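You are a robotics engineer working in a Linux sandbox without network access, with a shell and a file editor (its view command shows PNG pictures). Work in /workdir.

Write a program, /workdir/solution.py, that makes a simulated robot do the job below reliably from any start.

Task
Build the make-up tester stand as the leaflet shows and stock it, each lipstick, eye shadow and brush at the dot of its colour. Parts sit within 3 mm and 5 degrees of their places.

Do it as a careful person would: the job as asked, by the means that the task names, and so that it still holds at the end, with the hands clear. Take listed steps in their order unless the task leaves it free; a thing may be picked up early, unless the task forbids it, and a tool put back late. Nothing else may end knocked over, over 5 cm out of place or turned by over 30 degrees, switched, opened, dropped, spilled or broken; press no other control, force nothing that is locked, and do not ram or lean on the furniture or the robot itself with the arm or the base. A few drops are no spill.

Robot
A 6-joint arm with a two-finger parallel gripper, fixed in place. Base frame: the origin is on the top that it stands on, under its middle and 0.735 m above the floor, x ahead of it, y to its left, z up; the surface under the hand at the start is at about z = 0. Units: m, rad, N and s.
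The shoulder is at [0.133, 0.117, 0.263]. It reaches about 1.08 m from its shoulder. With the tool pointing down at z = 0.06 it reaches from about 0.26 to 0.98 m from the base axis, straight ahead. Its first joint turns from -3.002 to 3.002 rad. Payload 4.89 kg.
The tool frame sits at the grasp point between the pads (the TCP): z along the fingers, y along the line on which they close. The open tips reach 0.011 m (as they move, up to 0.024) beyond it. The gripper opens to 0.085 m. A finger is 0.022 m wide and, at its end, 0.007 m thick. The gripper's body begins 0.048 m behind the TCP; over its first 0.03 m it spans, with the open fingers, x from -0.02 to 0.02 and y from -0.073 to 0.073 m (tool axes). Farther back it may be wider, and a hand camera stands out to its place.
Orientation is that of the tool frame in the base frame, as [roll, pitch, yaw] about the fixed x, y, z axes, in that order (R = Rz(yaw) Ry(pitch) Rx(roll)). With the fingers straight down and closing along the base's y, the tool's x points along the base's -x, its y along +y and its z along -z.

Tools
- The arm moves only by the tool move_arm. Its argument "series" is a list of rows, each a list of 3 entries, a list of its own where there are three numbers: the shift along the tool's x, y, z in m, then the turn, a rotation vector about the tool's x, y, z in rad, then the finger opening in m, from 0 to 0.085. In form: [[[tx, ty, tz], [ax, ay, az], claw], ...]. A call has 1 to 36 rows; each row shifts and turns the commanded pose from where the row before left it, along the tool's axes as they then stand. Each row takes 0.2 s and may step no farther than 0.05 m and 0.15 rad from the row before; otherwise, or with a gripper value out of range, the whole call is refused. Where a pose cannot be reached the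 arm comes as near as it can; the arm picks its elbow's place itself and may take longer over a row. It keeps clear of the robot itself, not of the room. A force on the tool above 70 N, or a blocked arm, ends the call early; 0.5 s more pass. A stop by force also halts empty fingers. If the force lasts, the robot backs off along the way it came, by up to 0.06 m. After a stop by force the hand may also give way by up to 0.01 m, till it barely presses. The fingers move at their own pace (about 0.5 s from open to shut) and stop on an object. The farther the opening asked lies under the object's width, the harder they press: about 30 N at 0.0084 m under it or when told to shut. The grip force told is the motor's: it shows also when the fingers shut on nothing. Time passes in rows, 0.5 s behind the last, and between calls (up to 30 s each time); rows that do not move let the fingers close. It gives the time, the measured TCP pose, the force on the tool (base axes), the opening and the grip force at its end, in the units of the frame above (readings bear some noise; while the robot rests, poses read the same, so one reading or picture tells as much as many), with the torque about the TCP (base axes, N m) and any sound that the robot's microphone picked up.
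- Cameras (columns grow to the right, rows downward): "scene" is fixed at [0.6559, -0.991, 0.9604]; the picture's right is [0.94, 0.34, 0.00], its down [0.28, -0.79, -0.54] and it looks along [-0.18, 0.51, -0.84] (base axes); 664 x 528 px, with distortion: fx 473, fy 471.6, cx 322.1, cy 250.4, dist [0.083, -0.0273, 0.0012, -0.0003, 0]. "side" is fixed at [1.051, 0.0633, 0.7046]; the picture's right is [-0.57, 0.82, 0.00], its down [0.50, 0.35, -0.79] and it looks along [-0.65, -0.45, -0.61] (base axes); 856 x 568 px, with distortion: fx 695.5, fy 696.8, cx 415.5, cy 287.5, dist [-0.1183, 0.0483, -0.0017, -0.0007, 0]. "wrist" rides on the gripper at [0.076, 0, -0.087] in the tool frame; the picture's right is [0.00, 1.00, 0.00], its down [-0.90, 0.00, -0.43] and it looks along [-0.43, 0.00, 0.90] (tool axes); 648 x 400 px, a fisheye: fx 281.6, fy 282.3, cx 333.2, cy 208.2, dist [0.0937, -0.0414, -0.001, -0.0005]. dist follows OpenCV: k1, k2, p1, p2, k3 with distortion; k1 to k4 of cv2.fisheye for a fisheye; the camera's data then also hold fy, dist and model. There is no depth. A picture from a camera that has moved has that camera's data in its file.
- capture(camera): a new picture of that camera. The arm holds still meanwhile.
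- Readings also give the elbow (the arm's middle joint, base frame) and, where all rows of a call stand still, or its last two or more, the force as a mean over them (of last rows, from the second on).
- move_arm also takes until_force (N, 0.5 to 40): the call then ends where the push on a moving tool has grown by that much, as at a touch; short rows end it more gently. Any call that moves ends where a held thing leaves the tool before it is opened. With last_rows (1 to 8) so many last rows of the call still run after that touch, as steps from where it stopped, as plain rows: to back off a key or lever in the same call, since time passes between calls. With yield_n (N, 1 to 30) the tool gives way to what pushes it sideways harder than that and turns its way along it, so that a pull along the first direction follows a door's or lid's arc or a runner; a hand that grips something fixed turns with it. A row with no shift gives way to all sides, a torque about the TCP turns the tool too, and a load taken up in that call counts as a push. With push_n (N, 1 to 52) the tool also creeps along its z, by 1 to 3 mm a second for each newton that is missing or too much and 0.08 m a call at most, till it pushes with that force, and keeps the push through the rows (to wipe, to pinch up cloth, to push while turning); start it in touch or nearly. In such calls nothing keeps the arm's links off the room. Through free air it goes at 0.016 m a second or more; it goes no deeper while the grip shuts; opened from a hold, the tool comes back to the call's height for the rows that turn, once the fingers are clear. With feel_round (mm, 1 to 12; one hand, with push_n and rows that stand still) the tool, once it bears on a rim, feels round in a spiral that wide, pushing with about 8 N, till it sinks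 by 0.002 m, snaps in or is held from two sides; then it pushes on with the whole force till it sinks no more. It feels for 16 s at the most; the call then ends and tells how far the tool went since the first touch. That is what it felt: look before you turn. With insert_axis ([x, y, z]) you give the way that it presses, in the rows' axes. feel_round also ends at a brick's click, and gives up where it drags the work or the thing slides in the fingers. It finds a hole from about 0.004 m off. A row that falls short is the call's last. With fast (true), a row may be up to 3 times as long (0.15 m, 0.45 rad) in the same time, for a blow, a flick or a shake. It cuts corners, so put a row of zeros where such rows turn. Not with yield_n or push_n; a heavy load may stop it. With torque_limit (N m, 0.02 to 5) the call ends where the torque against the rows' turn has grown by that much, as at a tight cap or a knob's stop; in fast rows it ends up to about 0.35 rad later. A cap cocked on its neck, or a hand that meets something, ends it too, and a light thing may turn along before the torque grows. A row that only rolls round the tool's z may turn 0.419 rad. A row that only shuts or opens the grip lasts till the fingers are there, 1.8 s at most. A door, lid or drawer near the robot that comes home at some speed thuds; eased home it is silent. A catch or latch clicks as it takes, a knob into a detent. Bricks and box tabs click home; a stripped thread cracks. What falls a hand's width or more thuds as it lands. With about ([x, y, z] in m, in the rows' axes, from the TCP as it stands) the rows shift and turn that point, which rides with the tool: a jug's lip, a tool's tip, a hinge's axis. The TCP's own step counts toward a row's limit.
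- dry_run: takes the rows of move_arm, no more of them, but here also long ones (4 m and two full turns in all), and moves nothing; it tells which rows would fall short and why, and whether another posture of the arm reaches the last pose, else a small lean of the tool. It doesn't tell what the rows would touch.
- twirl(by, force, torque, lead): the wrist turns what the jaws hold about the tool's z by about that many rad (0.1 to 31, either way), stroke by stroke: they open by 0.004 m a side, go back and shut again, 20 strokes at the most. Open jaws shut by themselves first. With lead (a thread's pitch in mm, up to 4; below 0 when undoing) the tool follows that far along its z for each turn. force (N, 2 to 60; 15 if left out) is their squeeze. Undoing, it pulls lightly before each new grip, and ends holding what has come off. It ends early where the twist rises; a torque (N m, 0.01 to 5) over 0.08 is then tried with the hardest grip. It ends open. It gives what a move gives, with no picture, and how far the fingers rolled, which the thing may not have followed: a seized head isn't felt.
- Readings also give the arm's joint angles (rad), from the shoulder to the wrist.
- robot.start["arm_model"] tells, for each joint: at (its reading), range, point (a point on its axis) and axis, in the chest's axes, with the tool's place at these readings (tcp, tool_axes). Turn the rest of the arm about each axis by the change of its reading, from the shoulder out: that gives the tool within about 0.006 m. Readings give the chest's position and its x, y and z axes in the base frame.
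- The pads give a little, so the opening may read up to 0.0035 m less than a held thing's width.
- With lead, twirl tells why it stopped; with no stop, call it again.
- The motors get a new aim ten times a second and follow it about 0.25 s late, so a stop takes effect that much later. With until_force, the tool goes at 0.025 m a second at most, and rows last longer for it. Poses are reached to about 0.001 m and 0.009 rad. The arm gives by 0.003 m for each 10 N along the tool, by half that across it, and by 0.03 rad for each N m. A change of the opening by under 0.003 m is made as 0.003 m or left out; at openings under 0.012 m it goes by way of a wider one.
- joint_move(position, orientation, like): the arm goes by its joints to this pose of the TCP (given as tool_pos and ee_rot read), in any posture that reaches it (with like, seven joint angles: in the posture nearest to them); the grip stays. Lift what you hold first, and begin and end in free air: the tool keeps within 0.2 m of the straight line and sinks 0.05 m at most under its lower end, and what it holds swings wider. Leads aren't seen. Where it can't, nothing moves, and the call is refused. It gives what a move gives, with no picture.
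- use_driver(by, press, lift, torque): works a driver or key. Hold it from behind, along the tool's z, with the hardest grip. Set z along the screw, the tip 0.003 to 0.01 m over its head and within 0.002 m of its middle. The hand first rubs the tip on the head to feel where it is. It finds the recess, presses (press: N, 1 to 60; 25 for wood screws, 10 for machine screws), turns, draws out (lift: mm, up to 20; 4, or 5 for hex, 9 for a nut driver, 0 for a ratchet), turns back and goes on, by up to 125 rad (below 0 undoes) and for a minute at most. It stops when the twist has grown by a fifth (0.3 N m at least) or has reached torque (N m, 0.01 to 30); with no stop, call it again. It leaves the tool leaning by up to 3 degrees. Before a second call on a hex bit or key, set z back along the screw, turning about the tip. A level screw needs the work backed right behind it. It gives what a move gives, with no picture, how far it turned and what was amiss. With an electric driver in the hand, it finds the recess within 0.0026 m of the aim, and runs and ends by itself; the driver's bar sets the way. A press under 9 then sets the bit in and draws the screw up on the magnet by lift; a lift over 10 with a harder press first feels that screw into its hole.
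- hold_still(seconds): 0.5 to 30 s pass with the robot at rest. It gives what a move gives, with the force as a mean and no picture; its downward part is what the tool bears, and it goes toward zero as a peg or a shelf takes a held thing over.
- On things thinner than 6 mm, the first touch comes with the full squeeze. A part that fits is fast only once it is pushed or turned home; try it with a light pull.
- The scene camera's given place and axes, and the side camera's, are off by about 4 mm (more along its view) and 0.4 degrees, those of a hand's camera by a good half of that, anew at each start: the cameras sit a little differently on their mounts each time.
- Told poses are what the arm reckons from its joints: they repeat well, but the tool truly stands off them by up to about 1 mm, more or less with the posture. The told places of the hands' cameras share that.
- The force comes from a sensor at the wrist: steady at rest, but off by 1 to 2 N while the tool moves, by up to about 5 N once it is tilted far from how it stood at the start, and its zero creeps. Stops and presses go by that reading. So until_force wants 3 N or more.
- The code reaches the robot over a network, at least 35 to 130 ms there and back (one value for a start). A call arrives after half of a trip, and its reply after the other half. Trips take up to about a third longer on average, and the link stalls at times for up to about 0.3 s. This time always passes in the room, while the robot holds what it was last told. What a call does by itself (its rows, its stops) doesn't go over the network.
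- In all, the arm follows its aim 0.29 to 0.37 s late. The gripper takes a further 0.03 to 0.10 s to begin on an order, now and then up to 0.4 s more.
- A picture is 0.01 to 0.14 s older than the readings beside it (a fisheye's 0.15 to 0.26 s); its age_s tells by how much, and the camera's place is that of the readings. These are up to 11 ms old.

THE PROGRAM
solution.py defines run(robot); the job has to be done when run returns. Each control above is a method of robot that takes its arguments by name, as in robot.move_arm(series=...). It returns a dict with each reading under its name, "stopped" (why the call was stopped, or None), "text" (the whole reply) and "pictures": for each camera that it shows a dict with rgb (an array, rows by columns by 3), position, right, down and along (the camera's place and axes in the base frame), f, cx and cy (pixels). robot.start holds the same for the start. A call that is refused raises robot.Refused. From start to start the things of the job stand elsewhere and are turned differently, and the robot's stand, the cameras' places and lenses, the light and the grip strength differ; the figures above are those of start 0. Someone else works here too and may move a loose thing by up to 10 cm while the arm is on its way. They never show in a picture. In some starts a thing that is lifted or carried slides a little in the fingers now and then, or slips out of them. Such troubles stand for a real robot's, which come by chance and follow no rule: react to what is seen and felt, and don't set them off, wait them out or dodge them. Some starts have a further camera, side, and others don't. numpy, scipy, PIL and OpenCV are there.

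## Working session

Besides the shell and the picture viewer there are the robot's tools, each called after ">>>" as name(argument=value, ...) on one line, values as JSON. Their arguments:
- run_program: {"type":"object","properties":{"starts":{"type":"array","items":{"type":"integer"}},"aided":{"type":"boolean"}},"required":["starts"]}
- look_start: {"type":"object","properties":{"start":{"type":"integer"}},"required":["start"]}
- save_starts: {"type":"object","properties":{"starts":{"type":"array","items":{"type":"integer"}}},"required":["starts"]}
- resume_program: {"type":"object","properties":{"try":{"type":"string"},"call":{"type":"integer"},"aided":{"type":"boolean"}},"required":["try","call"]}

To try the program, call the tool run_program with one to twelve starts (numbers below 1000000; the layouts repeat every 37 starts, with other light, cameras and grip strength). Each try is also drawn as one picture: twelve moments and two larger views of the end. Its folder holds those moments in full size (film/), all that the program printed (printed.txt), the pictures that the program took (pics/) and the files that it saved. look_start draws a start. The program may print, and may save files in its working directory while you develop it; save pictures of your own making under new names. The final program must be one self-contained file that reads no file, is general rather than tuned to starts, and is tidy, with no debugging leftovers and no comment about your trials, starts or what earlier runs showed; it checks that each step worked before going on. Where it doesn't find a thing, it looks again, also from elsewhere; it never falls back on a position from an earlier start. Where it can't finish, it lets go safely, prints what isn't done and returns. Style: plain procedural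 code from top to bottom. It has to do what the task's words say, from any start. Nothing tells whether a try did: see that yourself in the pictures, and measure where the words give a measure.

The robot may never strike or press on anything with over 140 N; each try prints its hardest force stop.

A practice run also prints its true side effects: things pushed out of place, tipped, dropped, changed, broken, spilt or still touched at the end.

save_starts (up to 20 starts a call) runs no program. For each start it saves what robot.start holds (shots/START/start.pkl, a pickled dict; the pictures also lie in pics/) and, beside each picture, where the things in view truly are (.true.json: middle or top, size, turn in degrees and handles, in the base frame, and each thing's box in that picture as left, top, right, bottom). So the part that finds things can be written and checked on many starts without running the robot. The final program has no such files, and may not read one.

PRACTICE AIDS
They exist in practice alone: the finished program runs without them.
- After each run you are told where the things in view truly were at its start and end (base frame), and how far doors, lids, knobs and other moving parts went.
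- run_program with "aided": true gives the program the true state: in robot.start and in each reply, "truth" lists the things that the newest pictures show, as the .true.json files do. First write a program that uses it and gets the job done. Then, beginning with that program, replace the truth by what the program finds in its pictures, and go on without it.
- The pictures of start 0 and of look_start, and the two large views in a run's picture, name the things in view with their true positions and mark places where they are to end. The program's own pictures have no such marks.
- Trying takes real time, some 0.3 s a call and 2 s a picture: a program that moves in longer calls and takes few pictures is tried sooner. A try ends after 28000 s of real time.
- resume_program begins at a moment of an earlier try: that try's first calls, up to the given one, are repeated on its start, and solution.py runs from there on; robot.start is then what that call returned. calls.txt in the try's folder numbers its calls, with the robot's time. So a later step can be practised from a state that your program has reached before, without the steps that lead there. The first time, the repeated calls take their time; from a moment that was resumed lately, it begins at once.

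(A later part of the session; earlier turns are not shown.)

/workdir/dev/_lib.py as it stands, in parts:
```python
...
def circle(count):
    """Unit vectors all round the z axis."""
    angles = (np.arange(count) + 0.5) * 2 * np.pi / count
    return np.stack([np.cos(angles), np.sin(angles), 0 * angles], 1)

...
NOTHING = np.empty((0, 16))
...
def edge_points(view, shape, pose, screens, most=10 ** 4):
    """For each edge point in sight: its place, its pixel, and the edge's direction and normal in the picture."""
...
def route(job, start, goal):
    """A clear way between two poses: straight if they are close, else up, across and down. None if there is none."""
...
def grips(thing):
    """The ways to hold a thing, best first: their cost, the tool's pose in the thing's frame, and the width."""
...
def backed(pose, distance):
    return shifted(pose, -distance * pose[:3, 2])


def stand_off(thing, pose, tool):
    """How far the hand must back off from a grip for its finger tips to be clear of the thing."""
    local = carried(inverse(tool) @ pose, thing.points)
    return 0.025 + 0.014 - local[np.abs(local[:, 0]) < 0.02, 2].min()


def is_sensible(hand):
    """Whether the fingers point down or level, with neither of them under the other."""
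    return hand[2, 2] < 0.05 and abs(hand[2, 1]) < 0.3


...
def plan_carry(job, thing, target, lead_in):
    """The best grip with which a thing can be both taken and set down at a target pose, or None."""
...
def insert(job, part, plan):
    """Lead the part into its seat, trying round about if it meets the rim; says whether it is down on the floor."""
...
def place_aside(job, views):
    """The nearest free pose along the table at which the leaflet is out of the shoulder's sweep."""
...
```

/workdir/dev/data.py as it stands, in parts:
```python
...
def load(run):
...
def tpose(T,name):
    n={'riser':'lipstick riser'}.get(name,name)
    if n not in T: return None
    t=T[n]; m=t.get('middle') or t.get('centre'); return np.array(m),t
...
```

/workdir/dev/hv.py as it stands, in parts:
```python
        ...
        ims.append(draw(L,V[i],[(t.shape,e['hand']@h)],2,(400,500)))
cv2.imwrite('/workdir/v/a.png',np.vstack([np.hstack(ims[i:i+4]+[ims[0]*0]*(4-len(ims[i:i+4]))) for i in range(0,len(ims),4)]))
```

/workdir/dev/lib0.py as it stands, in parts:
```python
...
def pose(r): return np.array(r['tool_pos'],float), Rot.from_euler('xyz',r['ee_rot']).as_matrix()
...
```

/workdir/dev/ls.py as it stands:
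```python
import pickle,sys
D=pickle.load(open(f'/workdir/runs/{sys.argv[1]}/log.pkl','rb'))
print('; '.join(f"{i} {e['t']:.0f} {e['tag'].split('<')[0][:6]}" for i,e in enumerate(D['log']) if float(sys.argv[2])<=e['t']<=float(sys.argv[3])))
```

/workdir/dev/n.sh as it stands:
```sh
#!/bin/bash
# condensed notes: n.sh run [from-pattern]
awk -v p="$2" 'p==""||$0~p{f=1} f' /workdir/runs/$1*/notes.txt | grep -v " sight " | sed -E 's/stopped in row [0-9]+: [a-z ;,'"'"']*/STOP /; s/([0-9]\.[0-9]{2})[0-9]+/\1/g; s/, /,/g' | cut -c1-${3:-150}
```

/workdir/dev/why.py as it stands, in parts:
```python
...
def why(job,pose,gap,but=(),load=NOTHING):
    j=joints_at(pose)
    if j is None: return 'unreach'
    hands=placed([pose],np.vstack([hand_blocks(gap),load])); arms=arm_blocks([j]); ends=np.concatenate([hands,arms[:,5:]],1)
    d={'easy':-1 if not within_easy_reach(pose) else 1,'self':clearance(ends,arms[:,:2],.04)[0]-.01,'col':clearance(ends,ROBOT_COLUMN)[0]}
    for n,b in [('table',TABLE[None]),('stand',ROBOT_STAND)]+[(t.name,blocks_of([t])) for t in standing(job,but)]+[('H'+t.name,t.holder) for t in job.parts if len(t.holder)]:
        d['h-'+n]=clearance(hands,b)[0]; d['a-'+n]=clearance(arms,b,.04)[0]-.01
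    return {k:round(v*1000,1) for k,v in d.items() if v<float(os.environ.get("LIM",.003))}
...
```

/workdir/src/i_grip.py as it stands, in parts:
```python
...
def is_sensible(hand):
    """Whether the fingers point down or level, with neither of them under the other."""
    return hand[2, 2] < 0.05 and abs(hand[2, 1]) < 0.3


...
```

>>> run_program(starts=[39,42,53,55,56,57])

```text
start 39: the program ran to its end; ended at 845 s after 449 calls; force stops 0; side effects: none; picture: runs/016_start39/film.png
truly, at the start (base frame, m): tester stand base middle [0.374, -0.481, 0.012], turned 5.0 degrees; lipstick riser middle [0.471, -0.814, 0.018], turned 82.0 degrees; beige lipstick middle [0.34, -0.19, 0.04], turned 90.0 degrees; pink lipstick middle [0.269, -0.218, 0.04], turned -174.0 degrees; orange lipstick middle [0.345, -0.149, 0.04], turned -142.0 degrees; red lipstick middle [0.228, -0.298, 0.036], turned -135.0 degrees; purple lipstick middle [0.301, -0.295, 0.04], turned -20.0 degrees; brown lipstick middle [0.275, -0.156, 0.04], turned 18.0 degrees; blue eye shadow middle [0.486, -0.136, 0.013], turned 145.0 degrees; teal eye shadow middle [0.386, -0.289, 0.013], turned -75.0 degrees; green eye shadow middle [0.405, -0.11, 0.013], turned 90.0 degrees; yellow eye shadow middle [0.459, -0.271, 0.013], turned 96.0 degrees; grey eye shadow middle [0.428, -0.176, 0.013], turned -94.0 degrees; bronzer brush middle [0.356, -0.744, 0.071], turned 82.0 degrees; blush brush middle [0.363, -0.694, 0.067], turned 82.0 degrees; eye brush middle [0.35, -0.793, 0.062], turned 82.0 degrees
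truly, at the end (base frame, m): tester stand base middle [0.374, -0.481, 0.012], turned 5.0 degrees; lipstick riser middle [0.351, -0.476, 0.031], turned -175.0 degrees; beige lipstick middle [0.27, -0.484, 0.066], turned 36.0 degrees; pink lipstick middle [0.302, -0.481, 0.066], turned 161.0 degrees; orange lipstick middle [0.335, -0.478, 0.066], turned -138.0 degrees; red lipstick middle [0.367, -0.475, 0.066], turned -130.0 degrees; purple lipstick middle [0.401, -0.472, 0.066], turned -14.0 degrees; brown lipstick middle [0.434, -0.468, 0.066], turned 68.0 degrees; blue eye shadow middle [0.278, -0.547, 0.026], turned -164.0 degrees; teal eye shadow middle [0.327, -0.542, 0.026], turned -113.0 degrees; green eye shadow middle [0.379, -0.537, 0.026], turned 5.0 degrees; yellow eye shadow middle [0.43, -0.533, 0.026], turned 57.0 degrees; grey eye shadow middle [0.48, -0.528, 0.026], turned -88.0 degrees; bronzer brush middle [0.478, -0.409, 0.072], turned 133.0 degrees; blush brush middle [0.481, -0.446, 0.068], turned 74.0 degrees; eye brush middle [0.484, -0.481, 0.063], turned 164.0 degrees
The stand is built and stocked.

start 42: the program ran to its end; ended at 928 s after 515 calls; force stops 0; side effects: none; picture: runs/016_start42/film.png
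truly, at the start (base frame, m): tester stand base middle [0.49, -0.393, 0.012], turned 97.0 degrees; lipstick riser middle [0.139, -0.451, 0.018], turned -5.0 degrees; beige lipstick middle [0.779, -0.32, 0.04], turned 146.0 degrees; pink lipstick middle [0.707, -0.268, 0.04], turned 26.0 degrees; orange lipstick middle [0.83, -0.34, 0.04], turned 0.0 degrees; red lipstick middle [0.705, -0.226, 0.036], turned -156.0 degrees; purple lipstick middle [0.681, -0.307, 0.04], turned -95.0 degrees; brown lipstick middle [0.815, -0.268, 0.04], turned 3.0 degrees; blue eye shadow middle [0.82, -0.476, 0.013], turned -35.0 degrees; teal eye shadow middle [0.68, -0.405, 0.013], turned 0.0 degrees; green eye shadow middle [0.866, -0.397, 0.013], turned 148.0 degrees; yellow eye shadow middle [0.72, -0.463, 0.013], turned 0.0 degrees; grey eye shadow middle [0.76, -0.405, 0.013], turned 0.0 degrees; bronzer brush middle [0.206, -0.334, 0.071], turned -5.0 degrees; blush brush middle [0.255, -0.339, 0.067], turned -5.0 degrees; eye brush middle [0.156, -0.329, 0.062], turned -5.0 degrees
truly, at the end (base frame, m): tester stand base middle [0.49, -0.393, 0.012], turned 97.0 degrees; lipstick riser middle [0.484, -0.416, 0.031], turned -83.0 degrees; beige lipstick middle [0.495, -0.498, 0.066], turned 48.0 degrees; pink lipstick middle [0.49, -0.466, 0.066], turned 63.0 degrees; orange lipstick middle [0.486, -0.432, 0.066], turned 37.0 degrees; red lipstick middle [0.482, -0.4, 0.066], turned -179.0 degrees; purple lipstick middle [0.477, -0.367, 0.066], turned -43.0 degrees; brown lipstick middle [0.474, -0.334, 0.066], turned 85.0 degrees; blue eye shadow middle [0.558, -0.487, 0.026], turned -103.0 degrees; teal eye shadow middle [0.552, -0.437, 0.026], turned 21.0 degrees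; green eye shadow middle [0.545, -0.386, 0.026], turned 64.0 degrees; yellow eye shadow middle [0.539, -0.336, 0.026], turned 37.0 degrees; grey eye shadow middle [0.532, -0.285, 0.026], turned 68.0 degrees; bronzer brush middle [0.414, -0.292, 0.072], turned -178.0 degrees; blush brush middle [0.45, -0.288, 0.068], turned 16.0 degrees; eye brush middle [0.486, -0.282, 0.063], turned 17.0 degrees
The stand is built and stocked.

start 53: the program ran to its end; ended at 635 s after 359 calls; force stops 0; side effects: none; picture: runs/016_start53/film.png
truly, at the start (base frame, m): tester stand base middle [0.379, -0.463, 0.012], turned 173.0 degrees; lipstick riser middle [0.468, -0.746, 0.018], turned 101.0 degrees; beige lipstick middle [0.311, -0.169, 0.04], turned -88.0 degrees; pink lipstick middle [0.267, -0.224, 0.04], turned -45.0 degrees; orange lipstick middle [0.34, -0.12, 0.04], turned 90.0 degrees; red lipstick middle [0.253, -0.306, 0.04], turned -70.0 degrees; purple lipstick middle [0.352, -0.252, 0.04], turned 126.0 degrees; brown lipstick middle [0.227, -0.162, 0.036], turned 57.0 degrees; blue eye shadow middle [0.433, -0.133, 0.013], turned -139.0 degrees; teal eye shadow middle [0.405, -0.27, 0.013], turned 90.0 degrees; green eye shadow middle [0.396, -0.067, 0.013], turned 157.0 degrees; yellow eye shadow middle [0.463, -0.23, 0.013], turned 90.0 degrees; grey eye shadow middle [0.405, -0.19, 0.013], turned 90.0 degrees; bronzer brush middle [0.336, -0.716, 0.071], turned 101.0 degrees; blush brush middle [0.326, -0.667, 0.067], turned 101.0 degrees; eye brush middle [0.346, -0.765, 0.062], turned 101.0 degrees
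truly, at the end (base frame, m): tester stand base middle [0.308, -0.41, 0.012], turned 172.0 degrees; lipstick riser middle [0.329, -0.421, 0.031], turned -8.0 degrees; beige lipstick middle [0.41, -0.433, 0.066], turned -52.0 degrees; pink lipstick middle [0.377, -0.428, 0.066], turned -53.0 degrees; orange lipstick middle [0.345, -0.424, 0.066], turned 82.0 degrees; red lipstick middle [0.313, -0.419, 0.066], turned -79.0 degrees; purple lipstick middle [0.28, -0.414, 0.066], turned 133.0 degrees; brown lipstick middle [0.247, -0.409, 0.066], turned 78.0 degrees; blue eye shadow middle [0.417, -0.37, 0.026], turned -102.0 degrees; teal eye shadow middle [0.367, -0.362, 0.026], turned -174.0 degrees; green eye shadow middle [0.316, -0.354, 0.026], turned -107.0 degrees; yellow eye shadow middle [0.266, -0.347, 0.026], turned 127.0 degrees; grey eye shadow middle [0.215, -0.339, 0.026], turned 21.0 degrees; bronzer brush middle [0.336, -0.716, 0.071], turned 101.0 degrees; blush brush middle [0.326, -0.667, 0.067], turned 101.0 degrees; eye brush middle [0.346, -0.765, 0.062], turned 101.0 degrees
Stopped: the base was not found
Not done: mirror, header, eye brush, blush brush, bronzer brush

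start 55: the program ran to its end; ended at 44 s after 65 calls; force stops 0; side effects: none; picture: runs/016_start55/film.png
truly, at the start (base frame, m): tester stand base middle [0.53, -0.034, 0.012], turned 38.0 degrees; lipstick riser middle [0.337, -0.343, 0.018], turned 38.0 degrees; beige lipstick middle [0.712, 0.252, 0.04], turned -42.0 degrees; pink lipstick middle [0.668, 0.265, 0.04], turned 45.0 degrees; orange lipstick middle [0.757, 0.276, 0.04], turned 45.0 degrees; red lipstick middle [0.609, 0.285, 0.036], turned 16.0 degrees; purple lipstick middle [0.637, 0.135, 0.04], turned 165.0 degrees; brown lipstick middle [0.738, 0.355, 0.04], turned -149.0 degrees; blue eye shadow middle [0.832, 0.175, 0.013], turned 134.0 degrees; teal eye shadow middle [0.697, 0.124, 0.013], turned 45.0 degrees; green eye shadow middle [0.824, 0.269, 0.013], turned 169.0 degrees; yellow eye shadow middle [0.8, 0.11, 0.013], turned 21.0 degrees; grey eye shadow middle [0.757, 0.217, 0.013], turned -34.0 degrees; bronzer brush middle [0.305, -0.212, 0.071], turned 38.0 degrees; blush brush middle [0.345, -0.182, 0.067], turned 38.0 degrees; eye brush middle [0.266, -0.243, 0.062], turned 38.0 degrees
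truly, at the end (base frame, m): tester stand base middle [0.53, -0.034, 0.012], turned 38.0 degrees; lipstick riser middle [0.337, -0.343, 0.018], turned 38.0 degrees; beige lipstick middle [0.712, 0.252, 0.04], turned -42.0 degrees; pink lipstick middle [0.668, 0.265, 0.04], turned 45.0 degrees; orange lipstick middle [0.757, 0.276, 0.04], turned 45.0 degrees; red lipstick middle [0.609, 0.285, 0.036], turned 16.0 degrees; purple lipstick middle [0.637, 0.135, 0.04], turned 165.0 degrees; brown lipstick middle [0.738, 0.355, 0.04], turned -149.0 degrees; blue eye shadow middle [0.832, 0.175, 0.013], turned 134.0 degrees; teal eye shadow middle [0.697, 0.124, 0.013], turned 45.0 degrees; green eye shadow middle [0.824, 0.269, 0.013], turned 169.0 degrees; yellow eye shadow middle [0.8, 0.11, 0.013], turned 21.0 degrees; grey eye shadow middle [0.757, 0.217, 0.013], turned -34.0 degrees; bronzer brush middle [0.305, -0.212, 0.071], turned 38.0 degrees; blush brush middle [0.345, -0.182, 0.067], turned 38.0 degrees; eye brush middle [0.266, -0.243, 0.062], turned 38.0 degrees
Stopped: the hand camera could not be measured
Not done: riser, beige lipstick, pink lipstick, orange lipstick, red lipstick, purple lipstick, brown lipstick, blue eye shadow, teal eye shadow, green eye shadow, yellow eye shadow, grey eye shadow, left post, right post, mirror, header, eye brush, blush brush, bronzer brush

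start 56: the program ran to its end; ended at 28 s after 51 calls; force stops 0; side effects: none; picture: runs/016_start56/film.png
truly, at the start (base frame, m): tester stand base middle [0.563, -0.066, 0.012], turned 99.0 degrees; lipstick riser middle [0.343, -0.326, 0.018], turned 37.0 degrees; beige lipstick middle [0.691, 0.234, 0.04], turned 14.0 degrees; pink lipstick middle [0.622, 0.303, 0.036], turned -90.0 degrees; orange lipstick middle [0.756, 0.276, 0.04], turned 45.0 degrees; red lipstick middle [0.53, 0.201, 0.036], turned -118.0 degrees; purple lipstick middle [0.665, 0.206, 0.04], turned 24.0 degrees; brown lipstick middle [0.684, 0.365, 0.036], turned 138.0 degrees; blue eye shadow middle [0.841, 0.188, 0.013], turned -5.0 degrees; teal eye shadow middle [0.656, 0.128, 0.013], turned 171.0 degrees; green eye shadow middle [0.809, 0.263, 0.013], turned 10.0 degrees; yellow eye shadow middle [0.776, 0.087, 0.013], turned -38.0 degrees; grey eye shadow middle [0.76, 0.205, 0.013], turned -113.0 degrees; bronzer brush middle [0.312, -0.195, 0.071], turned 37.0 degrees; blush brush middle [0.351, -0.165, 0.067], turned 37.0 degrees; eye brush middle [0.272, -0.226, 0.062], turned 37.0 degrees
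truly, at the end (base frame, m): tester stand base middle [0.563, -0.066, 0.012], turned 99.0 degrees; lipstick riser middle [0.343, -0.326, 0.018], turned 37.0 degrees; beige lipstick middle [0.691, 0.234, 0.04], turned 14.0 degrees; pink lipstick middle [0.622, 0.303, 0.036], turned -90.0 degrees; orange lipstick middle [0.756, 0.276, 0.04], turned 45.0 degrees; red lipstick middle [0.53, 0.201, 0.036], turned -118.0 degrees; purple lipstick middle [0.665, 0.206, 0.04], turned 24.0 degrees; brown lipstick middle [0.684, 0.365, 0.036], turned 138.0 degrees; blue eye shadow middle [0.841, 0.188, 0.013], turned -5.0 degrees; teal eye shadow middle [0.656, 0.128, 0.013], turned 171.0 degrees; green eye shadow middle [0.809, 0.263, 0.013], turned 10.0 degrees; yellow eye shadow middle [0.776, 0.087, 0.013], turned -38.0 degrees; grey eye shadow middle [0.76, 0.205, 0.013], turned -113.0 degrees; bronzer brush middle [0.312, -0.195, 0.071], turned 37.0 degrees; blush brush middle [0.351, -0.165, 0.067], turned 37.0 degrees; eye brush middle [0.272, -0.226, 0.062], turned 37.0 degrees
Stopped: the hand camera could not be measured
Not done: riser, beige lipstick, pink lipstick, orange lipstick, red lipstick, purple lipstick, brown lipstick, blue eye shadow, teal eye shadow, green eye shadow, yellow eye shadow, grey eye shadow, left post, right post, mirror, header, eye brush, blush brush, bronzer brush

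start 57: the program ran to its end; ended at 1223 s after 580 calls; force stops 0; side effects: none; picture: runs/016_start57/film.png
truly, at the start (base frame, m): tester stand base middle [0.537, -0.01, 0.012], turned -33.0 degrees; lipstick riser middle [0.358, -0.289, 0.018], turned 51.0 degrees; beige lipstick middle [0.74, 0.245, 0.04], turned -47.0 degrees; pink lipstick middle [0.656, 0.286, 0.04], turned 146.0 degrees; orange lipstick middle [0.757, 0.276, 0.04], turned 45.0 degrees; red lipstick middle [0.614, 0.244, 0.04], turned -22.0 degrees; purple lipstick middle [0.658, 0.177, 0.04], turned 45.0 degrees; brown lipstick middle [0.716, 0.392, 0.036], turned 56.0 degrees; blue eye shadow middle [0.843, 0.175, 0.013], turned -90.0 degrees; teal eye shadow middle [0.671, 0.121, 0.013], turned -80.0 degrees; green eye shadow middle [0.81, 0.237, 0.013], turned 45.0 degrees; yellow eye shadow middle [0.775, 0.105, 0.013], turned 56.0 degrees; grey eye shadow middle [0.753, 0.18, 0.013], turned 45.0 degrees; bronzer brush middle [0.297, -0.169, 0.071], turned 51.0 degrees; blush brush middle [0.329, -0.13, 0.067], turned 51.0 degrees; eye brush middle [0.266, -0.208, 0.062], turned 51.0 degrees
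truly, at the end (base frame, m): tester stand base middle [0.537, -0.01, 0.012], turned -33.0 degrees; lipstick riser middle [0.358, -0.289, 0.018], turned 51.0 degrees; beige lipstick middle [0.74, 0.245, 0.04], turned -47.0 degrees; pink lipstick middle [0.656, 0.286, 0.04], turned 146.0 degrees; orange lipstick middle [0.757, 0.276, 0.04], turned 45.0 degrees; red lipstick middle [0.614, 0.244, 0.04], turned -22.0 degrees; purple lipstick middle [0.658, 0.177, 0.04], turned 45.0 degrees; brown lipstick middle [0.716, 0.392, 0.036], turned 56.0 degrees; blue eye shadow middle [0.843, 0.175, 0.013], turned -90.0 degrees; teal eye shadow middle [0.671, 0.121, 0.013], turned -80.0 degrees; green eye shadow middle [0.81, 0.237, 0.013], turned 45.0 degrees; yellow eye shadow middle [0.775, 0.105, 0.013], turned 56.0 degrees; grey eye shadow middle [0.753, 0.18, 0.013], turned 45.0 degrees; bronzer brush middle [0.297, -0.169, 0.071], turned 51.0 degrees; blush brush middle [0.329, -0.13, 0.067], turned 51.0 degrees; eye brush middle [0.266, -0.208, 0.062], turned 51.0 degrees
Stopped: a step of the leaflet could not be finished
Not done: riser, beige lipstick, pink lipstick, orange lipstick, red lipstick, purple lipstick, brown lipstick, blue eye shadow, teal eye shadow, green eye shadow, yellow eye shadow, grey eye shadow, left post, right post, mirror, header, eye brush, blush brush, bronzer brush
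```

```bash
cd /workdir; for s in 55 56 57; do echo == $s; dev/n.sh 016_start$s "" 170 | head -24; done; cat /tmp/ps1.txt
```

```text
== 55
  15.1 costs lipstick [[0.01,0.15,0.15,1.24,0.66,0.10],[0.10,0.00,0.23,1.16,0.25,0.25],[0.22,0.30,0.00,0.56,0.82,0.13],[0.47,0.32,0.15,0.27,0.55,0.22]]
  15.1 costs shadow [[0.18,0.44,0.17,0.05,0.00]]
  15.1 leaflet [0.39,0.12,-0.00] [0.39,0.10,-0.00]
== 56
   9.8 costs lipstick [[0.01,0.15,0.16,1.26,0.66,0.10],[0.19,0.00,0.25,1.02,0.20,0.30],[0.35,0.49,0.06,0.52,1.08,0.18],[1.06,0.92,0.62,0.37,0.98,0.52],[0.29,0.12,0.52,1.5
   9.8 costs shadow [[0.18,0.45,0.19,0.06,0.00]]
   9.8 leaflet [0.38,0.10,0.00] [0.38,0.10,0.00]
== 57
   6.0 costs lipstick [[0.01,0.14,0.16,1.25,0.63,0.08],[0.20,0.01,0.28,1.06,0.15,0.28],[0.83,1.00,0.31,0.40,1.64,0.40],[1.37,1.13,0.64,0.03,1.28,0.78],[0.36,0.38,0.31,0.8
   6.0 costs shadow [[0.14,0.39,0.20,0.08,0.00]]
   6.0 leaflet [0.40,0.12,0.00] [0.41,0.12,-0.00]
  32.6 mount [0.53,0.01,6.04] [0.13,-0.13,0.40] 0.16 0.44
  32.6 visit [0.71,0.26,0.0]
  50.8 costs lipstick [[0.01,0.14,0.19,1.33,0.58,0.11],[0.17,0.02,0.27,1.09,0.17,0.26],[0.44,0.54,0.09,0.41,1.04,0.18],[1.08,0.84,0.45,0.04,0.97,0.59],[0.65,0.35,0.86,1.6
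  50.8 costs shadow [[0.02,0.14,0.70,0.64,0.35],[0.30,0.04,0.82,1.06,0.76],[0.62,0.57,0.02,0.20,0.30],[0.13,0.40,0.20,0.08,0.00]]
  50.8 visit [0.28,-0.24,0.0]
  67.5 visit [0.77,0.10,0.0]
  83.0 confirm beige lipstick [0.52,0.71,-0.58] 0.76 0.72 0.72
  83.0 confirm pink lipstick [0.74,0.28,-0.31] 0.60 0.76 0.76
  83.0 confirm orange lipstick [0.51,0.22,0.26] 0.51 0.72 0.66
  83.0 confirm red lipstick [0.81,0.01,0.31] 0.41 0.80 0.80
  83.0 confirm purple lipstick [0.60,0.85,-0.05] 0.32 0.75 0.75
  83.0 confirm blue eye shadow [-0.22,0.97,1.06] 0.35 0.84 0.84
  83.0 confirm teal eye shadow [0.55,0.47,-0.10] 0.24 0.89 0.89
  83.0 confirm green eye shadow [0.59,0.28,0.19] 0.38 0.91 0.82
  83.0 confirm grey eye shadow [0.54,0.48,-0.29] 0.43 0.92 0.92
  83.0 costs shadow [[0.01]]
  83.0 visit [0.53,0.23,0.0]
  99.5 confirm beige lipstick [-1.72,-1.62,0.21] 0.56 0.73 0.73
  99.5 confirm pink lipstick [-2.27,-1.50,0.99] 0.62 0.64 0.64
  99.5 confirm red lipstick [-2.65,-1.53,1.50] 0.7 0.72 0.72
  99.5 confirm purple lipstick [-2.13,-1.73,0.26] 0.50 0.78 0.78
1 14s pink lipstick:3.3
6 51s mirror:3.8
8 37s bronzer brush:2.1
16 62s blush brush:2.3 bronzer brush:2.3
26 46s blush brush:2.4
```

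View /workdir/runs/016_start55/film.png

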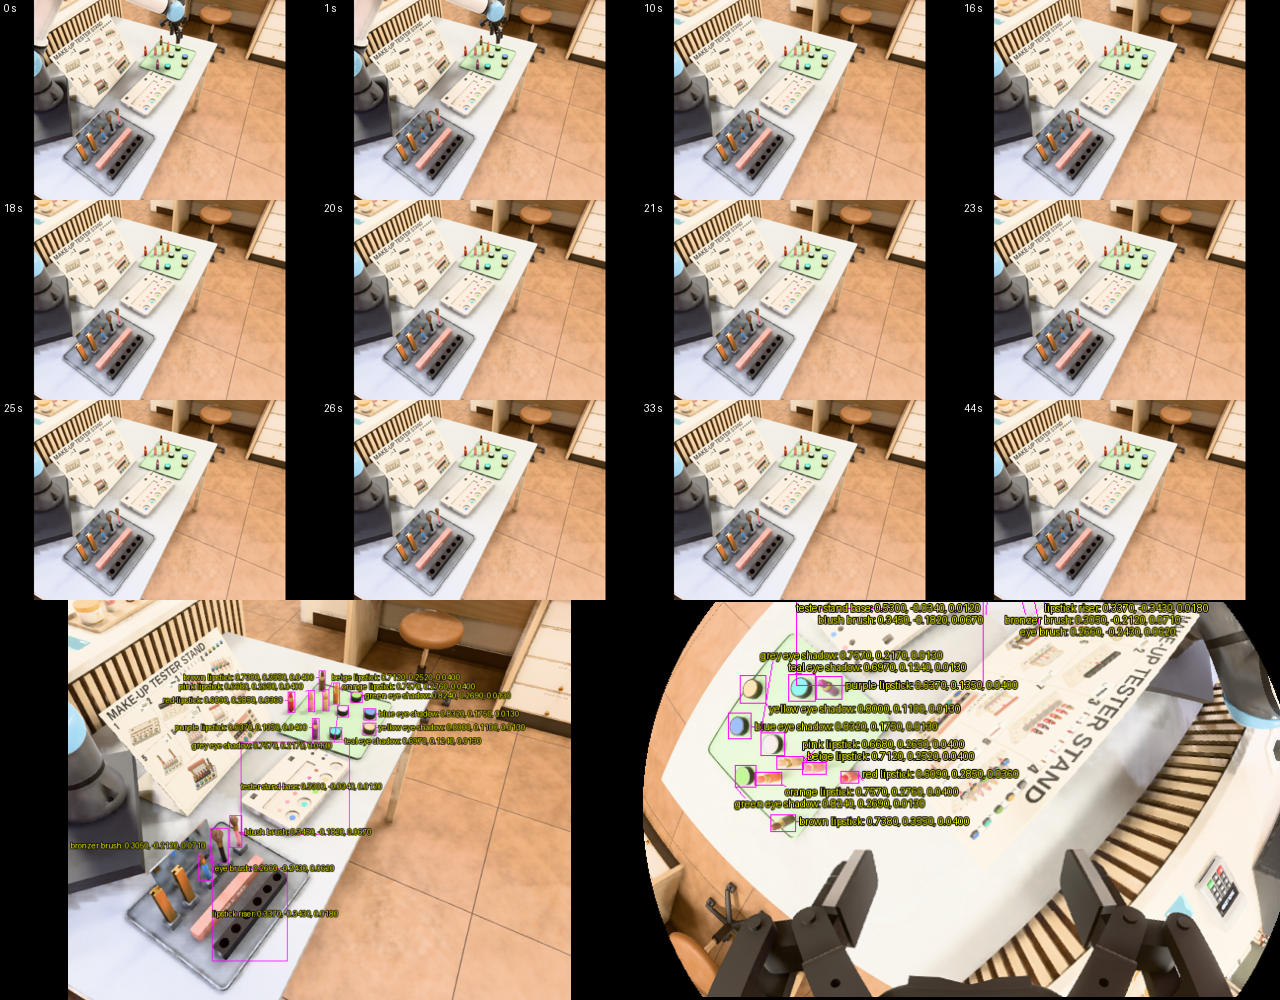

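```bash
cd /workdir; cat > /tmp/l1.py <<'EOF'
import sys; sys.path.insert(0,'/workdir/dev')
from why import *
for run in ('016_start55','016_start56','016_start57'):
    job,D,V=load(run); e=D['log'][2] if len(D['log'])>2 else D['log'][-1]
    job.hand=e['hand']; lf=job.leaflet; lf.pose=[x['poses']['leaflet'] for x in D['log']][min(3,len(D['log'])-1)]
    target=place_aside(job,[]); print(lf.pose[:3,3],target[:3,3])
    G=grips(lf); print(len(G),[(round(c,2),t[:3,3].round(3)) for c,t,w in G[:3]])
    p=plan_carry(job,lf,target,0); print(p and p.cost)
    for c,t,w in G[:4]:
        print(is_sensible(lf.pose@t),(lf.pose@t)[2,:3].round(2),why(job,lf.pose@t,.01,[lf]),why(job,target@t,.01,[lf]))
    if p:
        grip=lf.pose@p.tool; job.gap=.03; print(route(job,job.hand,backed(grip,stand_off(lf,lf.pose,grip))) is not None)
EOF
python3 /tmp/l1.py
```

```text
[ 0.38996059  0.12390952 -0.00361961] [ 0.44892175  0.27773603 -0.00253521]
96 [(np.float64(0.0), array([0.   , 0.002, 0.305])), (np.float64(0.21), array([-0.004,  0.002,  0.305])), (np.float64(0.21), array([0.004, 0.002, 0.305]))]
None
False [-0.01 -0.5  -0.87] {'a-stand': np.float64(-16.2)} {}
False [-0.23 -0.5  -0.84] {'a-stand': np.float64(-68.2)} {}
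False [ 0.22 -0.5  -0.84] {} {}
False [ 0.01  0.5  -0.87] unreach {'easy': -1000}
[0.38815207 0.10175355 0.00619668] [0.44960271 0.26601248 0.00588022]
96 [(np.float64(0.0), array([0.   , 0.002, 0.305])), (np.float64(0.21), array([-0.004,  0.002,  0.305])), (np.float64(0.21), array([0.004, 0.002, 0.305]))]
None
False [ 0.   -0.51 -0.86] {'a-stand': np.float64(-44.2)} {}
False [-0.22 -0.51 -0.83] {'a-stand': np.float64(-65.4)} {}
False [ 0.23 -0.51 -0.83] {} {}
False [-0.    0.51 -0.86] unreach {'easy': -1000}
[0.40907353 0.12809439 0.00070502] [4.57909019e-01 2.73505212e-01 1.58103990e-04]
96 [(np.float64(0.0), array([0.   , 0.002, 0.305])), (np.float64(0.21), array([-0.004,  0.002,  0.305])), (np.float64(0.21), array([0.004, 0.002, 0.305]))]
None
False [ 0.   -0.5  -0.87] {'a-stand': np.float64(-10.1)} {}
False [-0.22 -0.5  -0.84] {'a-stand': np.float64(-63.8)} {}
False [ 0.23 -0.5  -0.84] {} {}
False [-0.    0.5  -0.87] unreach unreach
```

```bash
cd /workdir; sed -i 's/return hand\[2, 2\] < 0.05 and abs(hand\[2, 1\]) < 0.3/return hand[2, 2] < 0.05 and abs(hand[2, 1]) < 0.6/' src/i_grip.py; grep -n "abs(hand\[2, 1\])" src/i_grip.py; awk '/===== mirror/{f=1} f' runs/016_start53/notes.txt | sed -E 's/([0-9]\.[0-9]{2})[0-9]+/\1/g' | cut -c1-150 | head -70; python3 dev/ls.py 016_start53 500 700
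```

```text
54:    return hand[2, 2] < 0.05 and abs(hand[2, 1]) < 0.6
 535.0 ===== mirror
 540.1 confirm mirror [-0.74, -0.14, 0.00] 0.3 0.82 0.51
 543.8 confirm mirror [0.04, -0.28, 0.0] 0.3 0.44 0.44
 543.8 confirm mirror [0.20, 0.29, 0.59] 0.3 0.71 0.53
 543.8 plan mirror 0.22 0.0 [0.0, 0.0, 101.39] 0.01 at [289.31, -776.76, 3.36] [-0.02, -0.01]
 550.8 grip None [0.36, 0.21, -0.18] 0.00 26.6 [-0.7, -0.4, 0.5]
 552.9 lifted 0.00 -1.5
 562.5 host base [1.37, -0.68, 0.00] [0.0, 0.0, -0.44] 0.78 0.43
 562.5 host left post [0.02, -0.03, -0.0] [0.13, 0.09, -0.00] 0.25 0.01
 562.5 host right post [0.15, 0.14, 0.00] [0.08, 0.13, -0.00] 0.62 0.53
 567.2 touch 4 True [0.18, -0.37, 117.22] [-0.6, -0.1, -0.9] [0.01, -0.09, 0.01]
 577.9 touch 4 True [1.92, 0.17, 1.32] [1.0, -1.3, 0.0] [0.08, -0.13, 0.02]
 579.4 slide -114.97
 579.4 host base [0.0, 0.0, 0.0] [0.0, 0.0, 0.0] 0.0 0.0
 582.0 SHORT (np.float64(0.00), np.float64(0.01)) [-1.33, 0.25, 0.0, 1.98, 2.26, 1.56, 1.94] t: 582.0 tool_pos: [0.31, -0.47, 0.19] ee_rot: [3.12, -0.
 586.0 host base [-0.20, 0.35, 0.00] [-0.0, 0.0, -0.82] 0.13 0.03
77 504 side_v; 78 507 come_n; 79 524 aim; 80 533 put_in; 81 535 side_v; 82 540 side_v; 83 544 come_n; 84 558 aim; 85 560 aim; 86 562 aim; 87 579 insert; 88 582 aim; 89 584 aim; 90 586 aim; 91 588 view_f; 92 593 view_f; 93 597 view_f; 94 600 view_f; 95 600 find_f; 96 602 find_f; 97 608 find_f; 98 610 find_f; 99 616 find_f
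```

View /workdir/runs/016_start53/film.png

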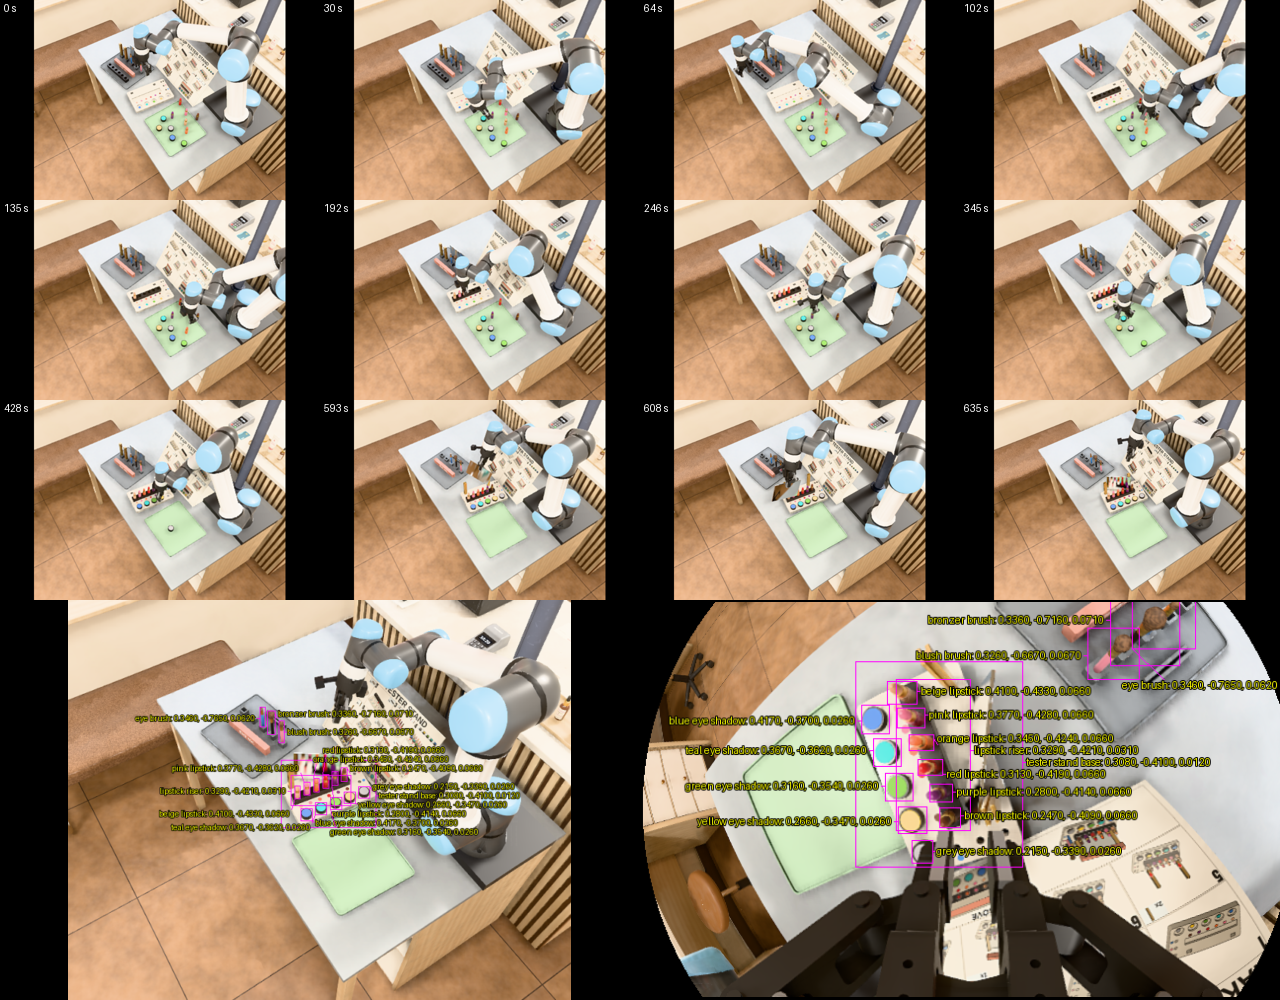

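```bash
cd /workdir; cat > dev/sh2.py <<'EOF'
from data import *
# usage: sh2.py run "name,name" idx... : full pictures with overlays of several things at their logged poses (NEXT=1: next entry's)
run,names=sys.argv[1],sys.argv[2].split(','); job,D,V=load(run)
ims=[]; sc=float(os.environ.get('SC',1)); N=int(os.environ.get('N',2)); nx=int(os.environ.get('NEXT',0))
for a in sys.argv[3:]:
    i=int(a); e0=D['log'][i]; e=D['log'][min(i+nx,len(D['log'])-1)]; v=V[i]
    im=cv2.resize(cv2.imread(v.file),None,fx=sc,fy=sc,interpolation=cv2.INTER_CUBIC)
    for t in job.things:
        if t.name not in names and t.kind not in names: continue
        pose=e0['hand']@(e if e['load']==t.name else e0)['hold'] if e0['load']==t.name else e['poses'][t.name]
        if pose is None: continue
        for p in edge_points(v,t.shape,pose,NOTHING)[1]: cv2.circle(im,tuple(np.int32((p+.5)*sc*16-8)),int(12*sc**.5),(0,255,0),-1,cv2.LINE_AA,4)
    cv2.putText(im,f"{i} t={e0['t']:.0f}",(4,14),0,.5,(0,0,255),1); ims.append(im)
cv2.imwrite('/workdir/v/a.png',np.vstack([np.hstack(ims[i:i+N]+[ims[0]*0]*(N-len(ims[i:i+N]))) for i in range(0,len(ims),N)]))
EOF
cd dev; NEXT=1 python3 sh2.py 016_start53 post,mirror,base 80 81 84 85 86 87; cd ..; dev/n.sh 016_start53 "===== left post" 150 | head -40 | grep -v confirm
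```

```text
 462.7 ===== left post
 472.7 plan left post 0.06 0.0 [0.0,0.0,120.48] 0.02 at [356.39,-819.12,3.16] [0.00,-0.00]
 480.2 grip None [-0.07,-0.34,-0.05] 0.01 25.9 [0.0,0.0,0.3]
 482.4 lifted 0.01 -1.4
 487.9 hold [0.89,0.47,-0.00] [-0.05,-0.06,-0.00] 0.78 0.61
 487.9 hold [0.99,0.47,-0.00] [-0.05,-0.11,-0.00] 0.78 0.61
 487.9 host base [-0.03,-0.19,-0.00] [-0.0,-0.0,0.12] 0.89 0.21
 493.3 touch 4 True [-0.78,1.17,-0.43] [-0.4,-0.2,0.6] [-0.02,-0.03,0.04]
 499.3 host base [0.36,0.11,-0.01] [0.0,-0.0,-0.02] 0.91 0.25
 499.3 sits? left post [-0.34,-0.14,-0.57] 0.23 0.54 0.83 0.74
 499.3 ===== right post
 507.3 plan right post 0.28 15.0 [-4.00,0.0,119.95] 0.02 at [366.31,-868.27,3.82] [-0.00,0.00]
 514.8 grip None [0.15,-0.34,0.45] 0.01 25.9 [-0.3,-0.1,-0.2]
 516.9 lifted 0.01 -1.4
 523.5 hold [0.00,0.84,-0.00] [0.09,-0.11,-0.01] 0.84 0.69
 523.5 hold [-3.63,0.84,-0.08] [0.09,1.61,-0.00] 0.77 0.64
 523.5 host base [-0.13,0.13,-0.00] [-0.0,-0.0,-0.20] 0.95 0.27
 528.9 touch 4 True [-0.90,0.63,-0.01] [-0.2,-0.2,0.7] [0.03,-0.02,0.04]
 535.0 host base [-0.16,-0.38,-0.01] [-0.0,-0.00,0.02] 0.97 0.23
 535.0 sits? right post [0.39,-0.03,-0.39] 0.10 0.63 0.67 0.59
 535.0 ===== mirror
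 543.8 plan mirror 0.22 0.0 [0.0,0.0,101.39] 0.01 at [289.31,-776.76,3.36] [-0.02,-0.01]
 550.8 grip None [0.36,0.21,-0.18] 0.00 26.6 [-0.7,-0.4,0.5]
 552.9 lifted 0.00 -1.5
 562.5 host base [1.37,-0.68,0.00] [0.0,0.0,-0.44] 0.78 0.43
 562.5 host left post [0.02,-0.03,-0.0] [0.13,0.09,-0.00] 0.25 0.01
 562.5 host right post [0.15,0.14,0.00] [0.08,0.13,-0.00] 0.62 0.53
 567.2 touch 4 True [0.18,-0.37,117.22] [-0.6,-0.1,-0.9] [0.01,-0.09,0.01]
 577.9 touch 4 True [1.92,0.17,1.32] [1.0,-1.3,0.0] [0.08,-0.13,0.02]
 579.4 slide -114.97
 579.4 host base [0.0,0.0,0.0] [0.0,0.0,0.0] 0.0 0.0
```

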